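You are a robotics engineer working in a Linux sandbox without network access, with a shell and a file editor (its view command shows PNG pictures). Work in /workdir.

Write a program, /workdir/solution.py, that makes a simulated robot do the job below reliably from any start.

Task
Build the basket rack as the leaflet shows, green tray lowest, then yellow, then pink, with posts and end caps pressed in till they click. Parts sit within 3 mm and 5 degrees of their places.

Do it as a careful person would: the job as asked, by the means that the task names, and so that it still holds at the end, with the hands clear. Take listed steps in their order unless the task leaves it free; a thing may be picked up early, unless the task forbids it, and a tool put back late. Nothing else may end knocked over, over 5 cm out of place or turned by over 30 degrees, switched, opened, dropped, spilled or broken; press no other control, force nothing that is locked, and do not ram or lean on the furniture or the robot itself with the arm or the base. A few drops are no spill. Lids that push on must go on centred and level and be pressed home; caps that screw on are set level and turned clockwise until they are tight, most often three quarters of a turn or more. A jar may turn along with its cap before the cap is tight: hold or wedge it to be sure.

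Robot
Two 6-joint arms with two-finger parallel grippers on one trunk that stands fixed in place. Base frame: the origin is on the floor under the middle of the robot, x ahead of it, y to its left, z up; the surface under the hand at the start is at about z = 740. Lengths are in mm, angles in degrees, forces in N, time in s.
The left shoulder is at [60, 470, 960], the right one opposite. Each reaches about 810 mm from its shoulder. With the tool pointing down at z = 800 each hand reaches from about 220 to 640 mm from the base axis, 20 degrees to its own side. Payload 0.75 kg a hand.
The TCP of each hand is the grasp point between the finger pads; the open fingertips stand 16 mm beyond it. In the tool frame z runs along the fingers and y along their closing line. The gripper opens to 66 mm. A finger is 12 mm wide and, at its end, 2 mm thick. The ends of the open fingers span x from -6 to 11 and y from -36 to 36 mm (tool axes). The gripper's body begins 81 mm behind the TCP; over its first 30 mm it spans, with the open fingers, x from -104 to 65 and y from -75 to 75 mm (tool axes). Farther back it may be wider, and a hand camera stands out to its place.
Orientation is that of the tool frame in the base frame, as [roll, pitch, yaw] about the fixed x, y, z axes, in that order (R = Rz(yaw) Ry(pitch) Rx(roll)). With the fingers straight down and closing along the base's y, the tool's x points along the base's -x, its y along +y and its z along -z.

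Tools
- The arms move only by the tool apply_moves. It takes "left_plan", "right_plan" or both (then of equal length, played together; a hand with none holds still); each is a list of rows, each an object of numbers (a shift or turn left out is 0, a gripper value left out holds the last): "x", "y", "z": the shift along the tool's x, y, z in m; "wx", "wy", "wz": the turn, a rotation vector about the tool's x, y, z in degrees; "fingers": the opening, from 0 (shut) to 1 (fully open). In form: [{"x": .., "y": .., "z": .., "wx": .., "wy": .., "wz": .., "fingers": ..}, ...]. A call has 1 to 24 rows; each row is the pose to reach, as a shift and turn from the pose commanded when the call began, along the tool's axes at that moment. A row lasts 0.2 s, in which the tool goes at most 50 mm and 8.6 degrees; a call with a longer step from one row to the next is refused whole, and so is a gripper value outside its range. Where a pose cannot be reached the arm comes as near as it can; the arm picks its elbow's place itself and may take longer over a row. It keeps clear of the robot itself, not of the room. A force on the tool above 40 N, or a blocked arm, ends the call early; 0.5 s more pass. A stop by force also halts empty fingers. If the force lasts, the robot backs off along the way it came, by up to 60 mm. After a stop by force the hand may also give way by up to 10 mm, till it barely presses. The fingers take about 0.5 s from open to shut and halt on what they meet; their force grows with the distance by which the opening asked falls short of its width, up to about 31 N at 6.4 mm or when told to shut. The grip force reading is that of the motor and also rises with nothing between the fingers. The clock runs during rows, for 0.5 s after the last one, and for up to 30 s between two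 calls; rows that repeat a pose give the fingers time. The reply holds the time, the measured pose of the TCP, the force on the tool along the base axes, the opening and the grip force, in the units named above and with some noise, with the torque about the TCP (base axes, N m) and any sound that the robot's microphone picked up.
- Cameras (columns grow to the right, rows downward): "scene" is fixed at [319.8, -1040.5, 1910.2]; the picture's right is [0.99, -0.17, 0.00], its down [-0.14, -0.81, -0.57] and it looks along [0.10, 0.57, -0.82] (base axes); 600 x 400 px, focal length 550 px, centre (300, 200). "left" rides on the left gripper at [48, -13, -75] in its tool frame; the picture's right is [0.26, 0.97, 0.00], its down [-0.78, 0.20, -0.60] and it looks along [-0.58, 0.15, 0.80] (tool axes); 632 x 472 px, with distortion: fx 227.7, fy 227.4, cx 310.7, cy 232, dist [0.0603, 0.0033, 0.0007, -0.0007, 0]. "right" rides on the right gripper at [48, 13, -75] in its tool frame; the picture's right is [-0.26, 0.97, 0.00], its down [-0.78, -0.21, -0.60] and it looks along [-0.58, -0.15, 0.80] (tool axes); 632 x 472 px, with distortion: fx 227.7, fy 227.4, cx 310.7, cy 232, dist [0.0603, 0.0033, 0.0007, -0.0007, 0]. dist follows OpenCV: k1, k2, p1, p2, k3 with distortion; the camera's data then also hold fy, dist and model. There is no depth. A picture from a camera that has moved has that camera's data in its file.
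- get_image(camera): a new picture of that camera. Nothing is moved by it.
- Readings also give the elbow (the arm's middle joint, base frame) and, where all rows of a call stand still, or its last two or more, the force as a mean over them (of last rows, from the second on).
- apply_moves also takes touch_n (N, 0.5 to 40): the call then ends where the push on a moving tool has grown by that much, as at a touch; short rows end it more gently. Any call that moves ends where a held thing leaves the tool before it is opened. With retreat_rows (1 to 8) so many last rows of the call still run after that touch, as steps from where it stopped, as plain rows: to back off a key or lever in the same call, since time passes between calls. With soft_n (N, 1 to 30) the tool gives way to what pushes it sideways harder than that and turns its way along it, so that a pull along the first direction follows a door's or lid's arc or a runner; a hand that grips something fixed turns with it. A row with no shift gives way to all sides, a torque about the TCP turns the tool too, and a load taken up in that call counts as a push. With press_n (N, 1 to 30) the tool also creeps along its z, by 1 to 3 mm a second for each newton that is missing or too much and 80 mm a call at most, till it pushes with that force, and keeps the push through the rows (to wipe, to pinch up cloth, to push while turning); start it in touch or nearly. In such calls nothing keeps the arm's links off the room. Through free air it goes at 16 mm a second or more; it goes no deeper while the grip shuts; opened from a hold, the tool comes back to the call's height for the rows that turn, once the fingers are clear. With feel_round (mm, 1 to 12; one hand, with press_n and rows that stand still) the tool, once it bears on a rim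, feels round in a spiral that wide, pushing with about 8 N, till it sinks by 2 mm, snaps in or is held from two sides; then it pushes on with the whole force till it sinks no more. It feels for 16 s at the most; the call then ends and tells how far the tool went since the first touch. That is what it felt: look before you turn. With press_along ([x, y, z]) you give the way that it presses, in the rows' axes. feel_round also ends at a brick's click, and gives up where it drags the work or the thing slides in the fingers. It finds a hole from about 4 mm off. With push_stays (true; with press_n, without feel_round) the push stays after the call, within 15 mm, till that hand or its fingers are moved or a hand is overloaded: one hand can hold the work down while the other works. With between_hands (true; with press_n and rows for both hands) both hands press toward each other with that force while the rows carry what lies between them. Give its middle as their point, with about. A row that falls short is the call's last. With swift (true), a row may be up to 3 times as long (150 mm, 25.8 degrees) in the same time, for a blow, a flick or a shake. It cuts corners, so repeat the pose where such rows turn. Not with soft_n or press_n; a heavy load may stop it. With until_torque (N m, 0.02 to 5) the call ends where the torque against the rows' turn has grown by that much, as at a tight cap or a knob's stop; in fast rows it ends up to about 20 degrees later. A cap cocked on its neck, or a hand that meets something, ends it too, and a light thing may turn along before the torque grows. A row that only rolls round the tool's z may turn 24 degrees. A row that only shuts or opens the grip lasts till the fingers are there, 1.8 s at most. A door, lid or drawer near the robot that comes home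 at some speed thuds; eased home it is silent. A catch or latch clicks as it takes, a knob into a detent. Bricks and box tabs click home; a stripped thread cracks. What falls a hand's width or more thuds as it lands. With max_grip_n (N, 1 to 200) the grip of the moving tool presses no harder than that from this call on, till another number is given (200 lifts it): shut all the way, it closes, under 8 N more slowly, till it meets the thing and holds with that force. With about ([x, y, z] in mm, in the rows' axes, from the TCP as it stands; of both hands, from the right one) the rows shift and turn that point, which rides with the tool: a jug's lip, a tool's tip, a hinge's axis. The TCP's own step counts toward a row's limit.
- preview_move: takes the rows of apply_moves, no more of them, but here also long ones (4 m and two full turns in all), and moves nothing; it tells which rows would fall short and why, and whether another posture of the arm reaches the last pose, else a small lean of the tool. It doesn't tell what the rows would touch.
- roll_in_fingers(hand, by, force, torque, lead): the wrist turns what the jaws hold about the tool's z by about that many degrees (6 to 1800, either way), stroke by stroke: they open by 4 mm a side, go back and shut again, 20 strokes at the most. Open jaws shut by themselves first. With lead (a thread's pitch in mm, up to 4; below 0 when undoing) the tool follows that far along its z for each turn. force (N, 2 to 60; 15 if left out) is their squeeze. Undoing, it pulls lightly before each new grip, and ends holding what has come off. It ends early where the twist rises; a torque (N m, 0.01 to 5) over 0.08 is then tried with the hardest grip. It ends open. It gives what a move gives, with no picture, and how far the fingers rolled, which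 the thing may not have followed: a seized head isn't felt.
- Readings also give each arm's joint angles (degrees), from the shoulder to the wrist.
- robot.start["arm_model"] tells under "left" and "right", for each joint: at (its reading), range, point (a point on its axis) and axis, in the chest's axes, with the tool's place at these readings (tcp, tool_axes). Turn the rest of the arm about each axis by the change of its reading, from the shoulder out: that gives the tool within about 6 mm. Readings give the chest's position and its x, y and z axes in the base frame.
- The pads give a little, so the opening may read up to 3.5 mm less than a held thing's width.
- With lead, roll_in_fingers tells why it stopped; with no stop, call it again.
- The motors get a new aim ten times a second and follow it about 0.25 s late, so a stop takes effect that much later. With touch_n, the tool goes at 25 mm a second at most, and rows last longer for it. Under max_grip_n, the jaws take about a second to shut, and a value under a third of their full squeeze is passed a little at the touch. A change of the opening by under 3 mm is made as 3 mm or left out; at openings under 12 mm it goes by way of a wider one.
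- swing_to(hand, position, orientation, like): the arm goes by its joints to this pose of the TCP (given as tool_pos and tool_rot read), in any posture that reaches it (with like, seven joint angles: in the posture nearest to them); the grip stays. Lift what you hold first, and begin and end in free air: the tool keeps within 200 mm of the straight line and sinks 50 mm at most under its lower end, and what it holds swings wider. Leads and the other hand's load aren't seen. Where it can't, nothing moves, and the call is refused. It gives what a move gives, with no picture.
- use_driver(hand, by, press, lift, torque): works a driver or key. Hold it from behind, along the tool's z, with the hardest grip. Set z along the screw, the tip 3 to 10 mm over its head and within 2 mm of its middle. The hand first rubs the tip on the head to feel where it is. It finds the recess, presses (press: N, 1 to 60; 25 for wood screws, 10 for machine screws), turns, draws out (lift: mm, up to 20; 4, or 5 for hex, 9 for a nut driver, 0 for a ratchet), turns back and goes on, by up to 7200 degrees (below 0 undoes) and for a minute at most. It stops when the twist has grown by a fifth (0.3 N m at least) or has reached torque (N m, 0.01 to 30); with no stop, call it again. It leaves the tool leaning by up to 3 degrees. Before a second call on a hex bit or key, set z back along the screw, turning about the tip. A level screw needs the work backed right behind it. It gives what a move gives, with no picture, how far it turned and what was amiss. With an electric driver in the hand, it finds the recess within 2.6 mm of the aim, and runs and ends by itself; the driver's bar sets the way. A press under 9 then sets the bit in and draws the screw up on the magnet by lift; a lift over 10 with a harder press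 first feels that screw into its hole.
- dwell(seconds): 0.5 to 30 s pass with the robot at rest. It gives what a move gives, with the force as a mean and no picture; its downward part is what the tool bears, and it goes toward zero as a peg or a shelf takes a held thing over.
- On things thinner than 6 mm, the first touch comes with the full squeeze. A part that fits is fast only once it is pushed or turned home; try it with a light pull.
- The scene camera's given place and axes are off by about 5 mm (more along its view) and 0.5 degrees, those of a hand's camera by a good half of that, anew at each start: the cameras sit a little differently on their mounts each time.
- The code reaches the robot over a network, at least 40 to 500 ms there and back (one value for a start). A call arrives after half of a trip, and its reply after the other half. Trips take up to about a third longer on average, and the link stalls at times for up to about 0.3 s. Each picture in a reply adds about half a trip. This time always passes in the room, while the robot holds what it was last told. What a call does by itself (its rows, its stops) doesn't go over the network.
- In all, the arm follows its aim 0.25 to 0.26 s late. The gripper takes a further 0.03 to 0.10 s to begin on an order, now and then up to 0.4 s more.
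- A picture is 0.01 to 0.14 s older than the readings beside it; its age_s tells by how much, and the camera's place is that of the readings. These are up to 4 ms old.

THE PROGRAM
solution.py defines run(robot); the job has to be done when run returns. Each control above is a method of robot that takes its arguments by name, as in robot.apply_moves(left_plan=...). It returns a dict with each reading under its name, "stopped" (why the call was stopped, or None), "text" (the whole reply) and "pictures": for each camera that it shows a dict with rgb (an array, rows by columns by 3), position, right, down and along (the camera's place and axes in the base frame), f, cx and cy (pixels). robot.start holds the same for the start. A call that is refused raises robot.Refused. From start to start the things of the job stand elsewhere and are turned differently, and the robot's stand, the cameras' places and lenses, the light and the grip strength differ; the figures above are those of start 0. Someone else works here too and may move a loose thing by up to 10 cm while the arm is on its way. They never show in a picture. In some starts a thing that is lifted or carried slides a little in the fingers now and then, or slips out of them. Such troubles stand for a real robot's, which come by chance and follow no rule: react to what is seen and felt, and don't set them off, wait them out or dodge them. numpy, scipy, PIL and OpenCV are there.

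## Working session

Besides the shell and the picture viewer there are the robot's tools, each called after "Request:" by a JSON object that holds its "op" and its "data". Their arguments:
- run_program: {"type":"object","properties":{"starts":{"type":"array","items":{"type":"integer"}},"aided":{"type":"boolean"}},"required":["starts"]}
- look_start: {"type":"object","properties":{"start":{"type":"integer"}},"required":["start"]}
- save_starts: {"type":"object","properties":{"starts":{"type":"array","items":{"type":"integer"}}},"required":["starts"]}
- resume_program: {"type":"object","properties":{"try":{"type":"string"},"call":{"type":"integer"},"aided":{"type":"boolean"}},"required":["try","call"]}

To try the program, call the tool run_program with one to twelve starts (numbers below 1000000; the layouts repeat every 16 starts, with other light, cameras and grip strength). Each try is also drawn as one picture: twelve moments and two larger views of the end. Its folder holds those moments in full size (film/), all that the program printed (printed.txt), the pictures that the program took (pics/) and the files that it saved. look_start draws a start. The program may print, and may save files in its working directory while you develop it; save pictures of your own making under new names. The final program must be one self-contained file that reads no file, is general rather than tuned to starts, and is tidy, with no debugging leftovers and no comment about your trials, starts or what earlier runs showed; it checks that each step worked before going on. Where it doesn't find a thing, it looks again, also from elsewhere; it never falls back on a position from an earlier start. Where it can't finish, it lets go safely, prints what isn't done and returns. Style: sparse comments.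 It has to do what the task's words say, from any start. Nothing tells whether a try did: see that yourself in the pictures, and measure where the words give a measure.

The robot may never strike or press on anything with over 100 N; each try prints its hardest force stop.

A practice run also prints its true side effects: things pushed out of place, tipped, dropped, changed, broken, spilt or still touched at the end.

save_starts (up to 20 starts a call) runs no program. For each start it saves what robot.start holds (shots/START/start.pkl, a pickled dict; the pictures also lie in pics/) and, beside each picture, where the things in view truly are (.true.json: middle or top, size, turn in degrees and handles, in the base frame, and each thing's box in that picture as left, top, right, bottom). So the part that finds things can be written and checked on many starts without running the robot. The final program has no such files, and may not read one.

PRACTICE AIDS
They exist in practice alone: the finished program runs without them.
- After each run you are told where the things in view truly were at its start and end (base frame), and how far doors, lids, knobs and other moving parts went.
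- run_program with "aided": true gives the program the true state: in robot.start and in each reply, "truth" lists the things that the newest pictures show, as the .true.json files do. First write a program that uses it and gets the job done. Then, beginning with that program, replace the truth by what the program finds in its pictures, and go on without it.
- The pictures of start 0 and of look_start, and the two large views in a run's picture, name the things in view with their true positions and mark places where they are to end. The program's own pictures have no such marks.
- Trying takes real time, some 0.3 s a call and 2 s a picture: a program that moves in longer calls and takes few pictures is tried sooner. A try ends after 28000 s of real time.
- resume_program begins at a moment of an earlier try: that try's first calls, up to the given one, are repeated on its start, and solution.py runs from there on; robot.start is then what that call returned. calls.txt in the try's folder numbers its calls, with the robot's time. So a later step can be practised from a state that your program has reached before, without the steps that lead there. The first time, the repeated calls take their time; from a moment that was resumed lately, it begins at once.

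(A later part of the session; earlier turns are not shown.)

View /workdir/v/a.png

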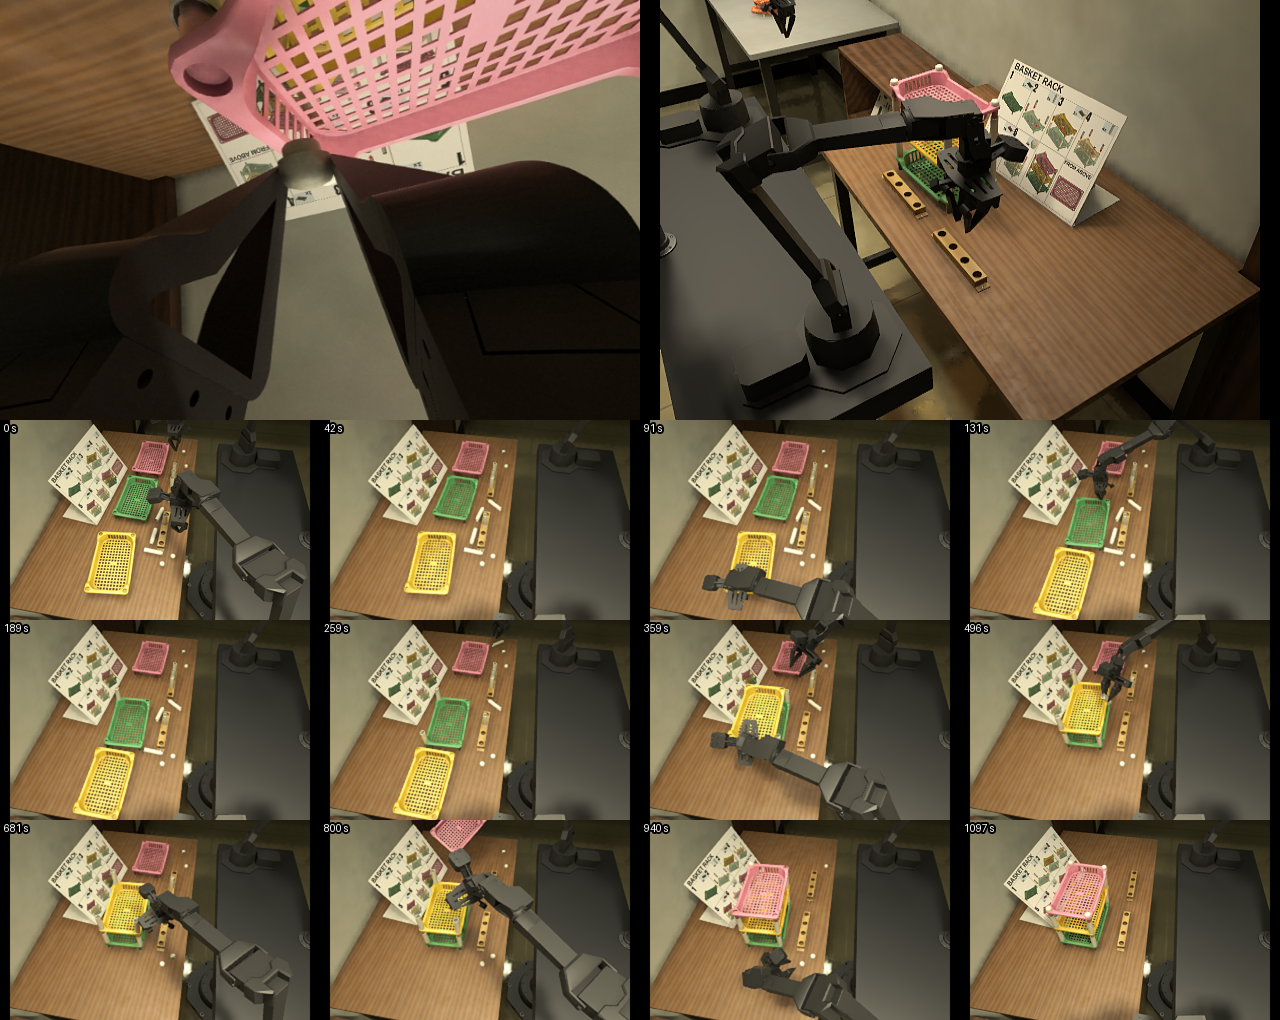

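Request:
{"op": "run_program", "data": {"starts": [44,45,46,47,48,49]}}

```text
start 44: the program ran to its end; ended at 1063 s after 552 calls; force stops 0; side effects: none; picture: runs/039_start44/film.png
truly, at the start (base frame, mm): basket tray middle [541.0, -199.0, 762.0], turned -91.0 degrees; basket tray middle [562.0, 108.0, 762.0], turned -93.0 degrees; basket tray middle [552.0, -554.0, 762.0], turned -82.0 degrees; rack post middle [331.0, 80.0, 751.0], turned -127.0 degrees; rack post middle [310.0, -77.0, 751.0], turned -126.0 degrees; rack post middle [324.0, -123.0, 751.0], turned -102.0 degrees; rack post middle [370.0, -195.0, 750.0], turned -64.0 degrees; rack post middle [353.0, -232.0, 751.0], turned 87.0 degrees; rack post middle [362.0, -333.0, 786.0], turned -90.0 degrees; rack post middle [315.0, -446.0, 751.0], turned 77.0 degrees; rack post middle [362.0, -443.0, 786.0], turned -90.0 degrees; end cap middle [361.0, 189.0, 750.0], turned -122.0 degrees; end cap middle [416.0, 103.0, 750.0], turned -70.0 degrees; end cap middle [392.0, -547.0, 750.0], turned -103.0 degrees; end cap middle [366.0, -638.0, 750.0], turned 97.0 degrees
truly, at the end (base frame, mm): basket tray middle [554.0, -60.0, 762.0], turned -89.0 degrees; basket tray middle [553.0, -59.0, 872.0], turned -89.0 degrees; basket tray middle [553.0, -59.0, 982.0], turned -89.0 degrees; rack post middle [626.0, 68.0, 930.0], turned 132.0 degrees; rack post middle [629.0, -185.0, 820.0], turned -76.0 degrees; rack post middle [481.0, -186.0, 930.0], turned -105.0 degrees; rack post middle [478.0, 66.0, 930.0], turned 29.0 degrees; rack post middle [629.0, -184.0, 930.0], turned -109.0 degrees; rack post middle [481.0, -187.0, 820.0], turned 94.0 degrees; end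 cap middle [626.0, 68.0, 1008.0], turned 143.0 degrees; end cap middle [478.0, 67.0, 1008.0], turned -87.0 degrees; end cap middle [481.0, -185.0, 1008.0], turned 2.0 degrees; end cap middle [628.0, -184.0, 1008.0], turned -143.0 degrees
Trouble: the yellow tray is not where it was
The rack is built: all posts and end caps have clicked.

start 45: the program ran to its end; ended at 1192 s after 729 calls; force stops 0; side effects: none; picture: runs/039_start45/film.png
truly, at the start (base frame, mm): basket tray middle [593.0, -139.0, 762.0], turned -90.0 degrees; basket tray middle [620.0, 188.0, 762.0], turned -88.0 degrees; basket tray middle [792.0, -424.0, 762.0], turned 88.0 degrees; rack post middle [454.0, 186.0, 751.0], turned 75.0 degrees; rack post middle [462.0, 67.0, 786.0], turned -90.0 degrees; rack post middle [462.0, 12.0, 786.0], turned -90.0 degrees; rack post middle [449.0, -104.0, 751.0], turned 77.0 degrees; rack post middle [462.0, -178.0, 786.0], turned -90.0 degrees; rack post middle [462.0, -233.0, 786.0], turned -90.0 degrees; rack post middle [425.0, -293.0, 751.0], turned -102.0 degrees; rack post middle [428.0, -491.0, 751.0], turned -93.0 degrees; end cap middle [389.0, 244.0, 750.0], turned -129.0 degrees; end cap middle [451.0, 209.0, 750.0], turned 21.0 degrees; end cap middle [540.0, -404.0, 750.0], turned -80.0 degrees; end cap middle [480.0, -463.0, 750.0], turned 25.0 degrees
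truly, at the end (base frame, mm): basket tray middle [597.0, -2.0, 762.0], turned -88.0 degrees; basket tray middle [597.0, -2.0, 872.0], turned -88.0 degrees; basket tray middle [596.0, -3.0, 982.0], turned 92.0 degrees; rack post middle [519.0, 122.0, 930.0], turned 21.0 degrees; rack post middle [527.0, -131.0, 820.0], turned -99.0 degrees; rack post middle [527.0, -131.0, 930.0], turned -55.0 degrees; rack post middle [674.0, -126.0, 930.0], turned -168.0 degrees; rack post middle [674.0, -126.0, 820.0], turned -119.0 degrees; end cap middle [666.0, 126.0, 1008.0], turned 130.0 degrees; end cap middle [518.0, 121.0, 1008.0], turned 121.0 degrees; end cap middle [526.0, -131.0, 1008.0], turned -154.0 degrees; end cap middle [674.0, -127.0, 1008.0], turned -26.0 degrees
Trouble: the part does not enter the socket
Trouble: the part is not where it was
The rack is built: all posts and end caps have clicked.

start 46: the program ran to its end; ended at 780 s after 527 calls; force stops 0; side effects: none; picture: runs/039_start46/film.png
truly, at the start (base frame, mm): basket tray middle [600.0, -178.0, 762.0], turned -94.0 degrees; basket tray middle [592.0, 197.0, 762.0], turned -94.0 degrees; basket tray middle [669.0, -556.0, 762.0], turned 5.0 degrees; rack post middle [350.0, -41.0, 751.0], turned 90.0 degrees; rack post middle [441.0, 25.0, 782.0], turned -67.0 degrees; rack post middle [412.0, -37.0, 786.0], turned -90.0 degrees; rack post middle [426.0, -140.0, 750.0], turned -85.0 degrees; rack post middle [426.0, -181.0, 750.0], turned 65.0 degrees; rack post middle [412.0, -282.0, 786.0], turned -90.0 degrees; rack post middle [467.0, -280.0, 751.0], turned 96.0 degrees; rack post middle [464.0, -518.0, 751.0], turned 179.0 degrees; end cap middle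 [367.0, 110.0, 750.0], turned -63.0 degrees; end cap middle [460.0, 160.0, 750.0], turned -95.0 degrees; end cap middle [480.0, -450.0, 750.0], turned -61.0 degrees; end cap middle [354.0, -499.0, 750.0], turned 10.0 degrees
truly, at the end (base frame, mm): basket tray middle [583.0, -6.0, 762.0], turned -88.0 degrees; basket tray middle [583.0, -5.0, 872.0], turned -88.0 degrees; basket tray middle [583.0, -5.0, 982.0], turned 92.0 degrees; rack post middle [652.0, 123.0, 930.0], turned 110.0 degrees; rack post middle [505.0, 118.0, 820.0], turned -81.0 degrees; rack post middle [513.0, -134.0, 930.0], turned 79.0 degrees; rack post middle [505.0, 118.0, 930.0], turned -89.0 degrees; rack post middle [513.0, -135.0, 820.0], turned 32.0 degrees; rack post middle [661.0, -130.0, 820.0], turned -122.0 degrees; rack post middle [660.0, -129.0, 930.0], turned -122.0 degrees; end cap middle [505.0, 119.0, 1008.0], turned -78.0 degrees; end cap middle [653.0, 123.0, 1008.0], turned -21.0 degrees; end cap middle [513.0, -133.0, 1008.0], turned 14.0 degrees; end cap middle [660.0, -129.0, 1008.0], turned -64.0 degrees
The rack is built: all posts and end caps have clicked.

start 47: the program ran to its end; ended at 902 s after 603 calls; force stops 0; side effects: none; picture: runs/039_start47/film.png
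truly, at the start (base frame, mm): basket tray middle [579.0, -172.0, 762.0], turned -86.0 degrees; basket tray middle [594.0, 186.0, 762.0], turned -82.0 degrees; basket tray middle [604.0, -488.0, 762.0], turned -101.0 degrees; rack post middle [457.0, 88.0, 751.0], turned 72.0 degrees; rack post middle [412.0, 17.0, 786.0], turned -90.0 degrees; rack post middle [358.0, -83.0, 751.0], turned -65.0 degrees; rack post middle [412.0, -93.0, 786.0], turned -90.0 degrees; rack post middle [401.0, -151.0, 750.0], turned -57.0 degrees; rack post middle [412.0, -283.0, 786.0], turned -90.0 degrees; rack post middle [412.0, -338.0, 786.0], turned -90.0 degrees; rack post middle [434.0, -440.0, 751.0], turned 171.0 degrees; end cap middle [394.0, 153.0, 750.0], turned -101.0 degrees; end cap middle [453.0, 223.0, 750.0], turned -169.0 degrees; end cap middle [408.0, -485.0, 750.0], turned -103.0 degrees; end cap middle [366.0, -562.0, 750.0], turned 90.0 degrees
truly, at the end (base frame, mm): basket tray middle [571.0, -4.0, 762.0], turned -86.0 degrees; basket tray middle [571.0, -4.0, 872.0], turned -86.0 degrees; basket tray middle [571.0, -3.0, 982.0], turned -86.0 degrees; rack post middle [488.0, 116.0, 820.0], turned -138.0 degrees; rack post middle [635.0, 127.0, 820.0], turned -149.0 degrees; rack post middle [487.0, 116.0, 930.0], turned -149.0 degrees; rack post middle [634.0, 127.0, 930.0], turned -79.0 degrees; rack post middle [507.0, -136.0, 930.0], turned -47.0 degrees; rack post middle [654.0, -124.0, 930.0], turned -16.0 degrees; rack post middle [507.0, -136.0, 820.0], turned -101.0 degrees; rack post middle [654.0, -124.0, 820.0], turned -110.0 degrees; end cap middle [487.0, 117.0, 1008.0], turned 19.0 degrees; end cap middle [635.0, 128.0, 1008.0],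 turned -94.0 degrees; end cap middle [507.0, -135.0, 1008.0], turned 167.0 degrees; end cap middle [654.0, -124.0, 1008.0], turned 46.0 degrees
Trouble: the yellow tray is not where it was
The rack is built: all posts and end caps have clicked.

start 48: the program ran to its end; ended at 922 s after 521 calls; force stops 0; side effects: none; picture: runs/039_start48/film.png
truly, at the start (base frame, mm): basket tray middle [572.0, -160.0, 762.0], turned -90.0 degrees; basket tray middle [585.0, 183.0, 762.0], turned -81.0 degrees; basket tray middle [572.0, -475.0, 762.0], turned -90.0 degrees; rack post middle [361.0, 140.0, 751.0], turned -162.0 degrees; rack post middle [412.0, 18.0, 786.0], turned -90.0 degrees; rack post middle [412.0, -37.0, 786.0], turned -90.0 degrees; rack post middle [457.0, -97.0, 751.0], turned 66.0 degrees; rack post middle [433.0, -170.0, 751.0], turned -63.0 degrees; rack post middle [412.0, -282.0, 786.0], turned -90.0 degrees; rack post middle [412.0, -337.0, 786.0], turned -90.0 degrees; rack post middle [406.0, -545.0, 751.0], turned -138.0 degrees; end cap middle [406.0, 231.0, 750.0], turned -120.0 degrees; end cap middle [446.0, 160.0, 750.0], turned 107.0 degrees; end cap middle [393.0, -447.0, 750.0], turned -100.0 degrees; end cap middle [342.0, -630.0, 750.0], turned 91.0 degrees
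truly, at the end (base frame, mm): basket tray middle [548.0, -36.0, 762.0], turned -88.0 degrees; basket tray middle [548.0, -36.0, 872.0], turned -88.0 degrees; basket tray middle [572.0, -475.0, 762.0], turned -90.0 degrees; rack post middle [617.0, 93.0, 930.0], turned -169.0 degrees; rack post middle [550.0, -130.0, 760.0], turned 93.0 degrees; rack post middle [627.0, -159.0, 820.0], turned -121.0 degrees; rack post middle [470.0, 87.0, 930.0], turned -81.0 degrees; rack post middle [626.0, -160.0, 930.0], turned 166.0 degrees; rack post middle [479.0, -164.0, 820.0], turned -99.0 degrees; end cap middle [393.0, -447.0, 750.0], turned -100.0 degrees; end cap middle [342.0, -630.0, 750.0], turned 91.0 degrees
Trouble: the part has left its socket
Trouble: the part is not where it was
Not done: the yellow tray lacks 1 of its posts; the pink tray is not on the rack; the pink tray lacks 4 of its end caps.

start 49: the program ran to its end; ended at 921 s after 588 calls; force stops 0; side effects: none; picture: runs/039_start49/film.png
truly, at the start (base frame, mm): basket tray middle [542.0, -198.0, 762.0], turned -93.0 degrees; basket tray middle [611.0, 129.0, 762.0], turned -73.0 degrees; basket tray middle [511.0, -537.0, 762.0], turned -90.0 degrees; rack post middle [350.0, 87.0, 751.0], turned 87.0 degrees; rack post middle [362.0, -33.0, 786.0], turned -90.0 degrees; rack post middle [362.0, -88.0, 786.0], turned -90.0 degrees; rack post middle [353.0, -201.0, 750.0], turned -114.0 degrees; rack post middle [350.0, -233.0, 750.0], turned 86.0 degrees; rack post middle [362.0, -333.0, 786.0], turned -90.0 degrees; rack post middle [362.0, -388.0, 786.0], turned -90.0 degrees; rack post middle [362.0, -443.0, 786.0], turned -90.0 degrees; end cap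 middle [448.0, 115.0, 750.0], turned -87.0 degrees; end cap middle [457.0, 69.0, 750.0], turned -102.0 degrees; end cap middle [299.0, -371.0, 750.0], turned 66.0 degrees; end cap middle [365.0, -593.0, 750.0], turned 103.0 degrees; leaflet middle [786.0, -278.0, 873.0], turned -99.0 degrees
truly, at the end (base frame, mm): basket tray middle [515.0, -99.0, 762.0], turned -89.0 degrees; basket tray middle [515.0, -98.0, 872.0], turned -89.0 degrees; basket tray middle [515.0, -98.0, 982.0], turned -89.0 degrees; rack post middle [443.0, -226.0, 930.0], turned 146.0 degrees; rack post middle [440.0, 26.0, 820.0], turned 11.0 degrees; rack post middle [440.0, 27.0, 930.0], turned 81.0 degrees; rack post middle [591.0, -224.0, 930.0], turned -159.0 degrees; rack post middle [443.0, -226.0, 820.0], turned -116.0 degrees; rack post middle [590.0, -224.0, 820.0], turned -125.0 degrees; end cap middle [587.0, 29.0, 1008.0], turned -28.0 degrees; end cap middle [440.0, 28.0, 1008.0], turned 15.0 degrees; end cap middle [590.0, -223.0, 1008.0], turned 28.0 degrees
Trouble: the part does not enter the socket
The rack is built: all posts and end caps have clicked.
```

```bash
cd /workdir; ls runs/039_start48/film; awk '{printf "%s:%d%s ", $1,$2,substr($4,1,1)}' runs/039_start48/calls.txt | cut -d' ' -f290-420; ls runs/039_start48/pics/*.png | xargs -n1 basename | sort -n | sed 's/.png//; s/_left/l/; s/_right/r/' | tr '\n' ' ' | cut -d' ' -f60-130
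```

```text
00_0s.png
01_44s.png
02_83s.png
03_122s.png
04_151s.png
05_212s.png
06_266s.png
07_394s.png
08_494s.png
09_684s.png
10_807s.png
11_922s.png
290:456g 291:460a 292:460g 293:462a 294:462g 295:466a 296:466g 297:468a 298:468g 299:470a 300:472a 301:473a 302:473g 303:479a 304:482a 305:482g 306:483a 307:483g 308:485a 309:486a 310:487a 311:488a 312:490a 313:494a 314:494g 315:496a 316:497a 317:499a 318:499g 319:500a 320:501g 321:502a 322:504a 323:505a 324:506a 325:507a 326:508a 327:509a 328:511a 329:512a 330:519a 331:524a 332:524g 333:525a 334:525g 335:527a 336:528a 337:529a 338:530a 339:531a 340:533a 341:539a 342:543a 343:543g 344:544a 345:546a 346:547a 347:547g 348:549a 349:549g 350:550a 351:553a 352:556a 353:558a 354:559a 355:559g 356:560a 357:563a 358:564a 359:565a 360:566a 361:567a 362:568a 363:569a 364:570a 365:572a 366:583a 367:583g 368:584a 369:586a 370:589a 371:589g 372:591a 373:591g 374:593a 375:599a 376:599a 377:599g 378:615a 379:615a 380:620a 381:620g 382:622a 383:622g 384:623a 385:624a 386:626a 387:627a 388:629a 389:634a 390:635a 391:635g 392:638a 393:640a 394:641a 395:641g 396:642a 397:642g 398:643a 399:644a 400:647a 401:648a 402:649a 403:650a 404:651a 405:652a 406:654a 407:671a 408:671g 409:675a 410:679a 411:680g 412:684a 413:687a 414:687g 415:693a 416:693g 417:695a 418:695g 419:697a 420:697g
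252r 257r 261r 263r 270r 276r 284r 295r 297l 300l 308l 310l 312l 314l 317l 318r 320r 324r 326r 328r 330r 332r 334r 337r 341r 344l 346l 354l 358l 360l 373r 375r 384r 388r 390r 397r 410r 414r 416r 420l 425r 427r 435r 439r 441r 453r 456l 460r 462r 464r 466r 469l 471l 473l 475l 479r 481r 483r 486l 489r 491r 493r 497l 501r 505l 507l 509l 511l 513l 517r 519r
```

View /workdir/runs/039_start48/film.png

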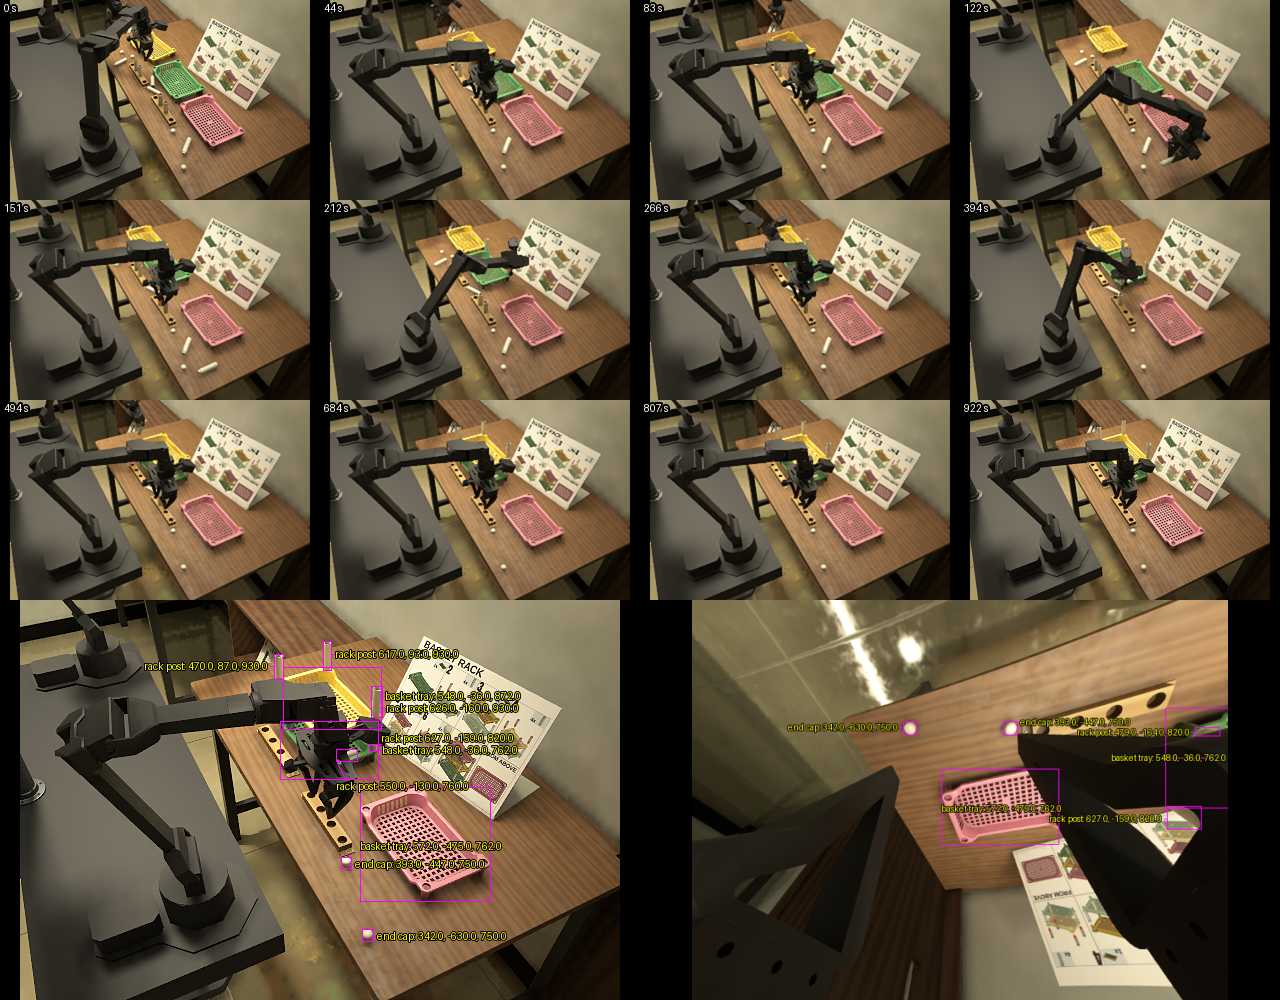

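```bash
cd /workdir && cat runs/039_start48/printed.txt && sed -n 1,700p runs/039_start48/calls.txt | awk 'NR>=255 && NR<=430' | cut -c1-200 && ls runs/039_start48/pics | wc -l
```

```text
Trouble: the part has left its socket
Trouble: the part is not where it was
Not done: the yellow tray lacks 1 of its posts; the pink tray is not on the rack; the pink tray lacks 4 of its end caps.
255 409.3 s apply_moves
256 411.1 s apply_moves
257 420.7 s apply_moves
258 420.8 s get_image
259 423.8 s apply_moves
260 423.9 s get_image
261 425.4 s apply_moves
262 426.4 s apply_moves
263 426.5 s get_image
264 427.9 s apply_moves
265 428.9 s apply_moves
266 430.7 s apply_moves
267 431.7 s apply_moves
268 432.7 s apply_moves
269 433.9 s apply_moves
270 435.7 s apply_moves
271 435.8 s get_image
272 438.1 s apply_moves
273 438.2 s get_image
274 440.5 s apply_moves
275 440.6 s get_image
276 442.8 s apply_moves
277 442.8 s get_image
278 445.0 s apply_moves
279 445.1 s get_image
280 445.4 s get_image
281 446.8 s apply_moves
282 446.9 s get_image
283 448.1 s apply_moves
284 449.3 s apply_moves
285 450.3 s apply_moves
286 450.4 s get_image
287 452.4 s apply_moves
288 452.4 s get_image
289 456.3 s apply_moves
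290 456.4 s get_image
291 460.0 s apply_moves
292 460.1 s get_image
293 462.6 s apply_moves
294 462.7 s get_image
295 466.6 s apply_moves
296 466.6 s get_image
297 468.5 s apply_moves
298 468.6 s get_image
299 470.1 s apply_moves
300 472.3 s apply_moves
301 473.7 s apply_moves
302 473.8 s get_image
303 479.2 s apply_moves
304 482.2 s apply_moves
305 482.3 s get_image
306 483.7 s apply_moves
307 483.8 s get_image
308 485.2 s apply_moves
309 486.2 s apply_moves
310 487.6 s apply_moves
311 488.8 s apply_moves
312 490.6 s apply_moves
313 494.2 s apply_moves
314 494.3 s get_image
315 496.3 s apply_moves
316 497.9 s apply_moves
317 499.1 s apply_moves
318 499.2 s get_image
319 500.9 s apply_moves
320 501.0 s get_image
321 502.1 s apply_moves
322 504.7 s apply_moves
323 505.7 s apply_moves
324 506.7 s apply_moves
325 507.7 s apply_moves
326 508.7 s apply_moves
327 509.9 s apply_moves
328 511.1 s apply_moves
329 512.9 s apply_moves
330 519.5 s apply_moves
331 524.1 s apply_moves
332 524.3 s get_image
333 525.7 s apply_moves
334 525.8 s get_image
335 527.1 s apply_moves
336 528.2 s apply_moves
337 529.6 s apply_moves
338 530.6 s apply_moves
339 531.8 s apply_moves
340 533.6 s apply_moves
341 539.0 s apply_moves
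342 543.0 s apply_moves
343 543.1 s get_image
344 544.8 s apply_moves
345 546.5 s apply_moves
346 547.6 s apply_moves
347 547.7 s get_image
348 549.0 s apply_moves
349 549.1 s get_image
350 550.2 s apply_moves
351 553.1 s apply_moves
352 556.7 s apply_moves
353 558.1 s apply_moves
354 559.1 s apply_moves
355 559.2 s get_image
356 560.5 s apply_moves
357 563.3 s apply_moves
358 564.3 s apply_moves
359 565.3 s apply_moves
360 566.3 s apply_moves
361 567.4 s apply_moves
362 568.4 s apply_moves
363 569.6 s apply_moves
364 570.8 s apply_moves
365 572.6 s apply_moves
366 583.0 s apply_moves
367 583.1 s get_image
368 584.4 s apply_moves
369 586.2 s apply_moves
370 589.4 s apply_moves
371 589.5 s get_image
372 591.0 s apply_moves
373 591.1 s get_image
374 593.6 s apply_moves
375 599.0 s apply_moves
376 599.8 s apply_moves
377 599.9 s get_image
378 615.0 s apply_moves
379 615.8 s apply_moves
380 620.6 s apply_moves
381 620.8 s get_image
382 622.3 s apply_moves
383 622.4 s get_image
384 623.8 s apply_moves
385 624.8 s apply_moves
386 626.1 s apply_moves
387 627.3 s apply_moves
388 629.2 s apply_moves
389 634.6 s apply_moves
390 635.4 s apply_moves
391 635.5 s get_image
392 638.5 s apply_moves
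393 640.1 s apply_moves
394 641.3 s apply_moves
395 641.4 s get_image
396 642.5 s apply_moves
397 642.6 s get_image
398 643.7 s apply_moves
399 644.7 s apply_moves
400 647.5 s apply_moves
401 648.5 s apply_moves
402 649.5 s apply_moves
403 650.5 s apply_moves
404 651.6 s apply_moves
405 652.9 s apply_moves
406 654.7 s apply_moves
407 671.7 s apply_moves
408 671.8 s get_image
409 675.9 s apply_moves
410 679.9 s apply_moves
411 680.0 s get_image
412 684.0 s apply_moves
413 687.9 s apply_moves
414 687.9 s get_image
415 693.4 s apply_moves
416 693.5 s get_image
417 695.2 s apply_moves
418 695.3 s get_image
419 697.4 s apply_moves
420 697.5 s get_image
421 703.5 s apply_moves
422 706.9 s apply_moves
423 707.0 s get_image
424 708.6 s apply_moves
425 708.7 s get_image
426 715.3 s apply_moves
427 715.4 s get_image
428 716.8 s apply_moves
429 716.9 s get_image
430 722.2 s apply_moves
304
```

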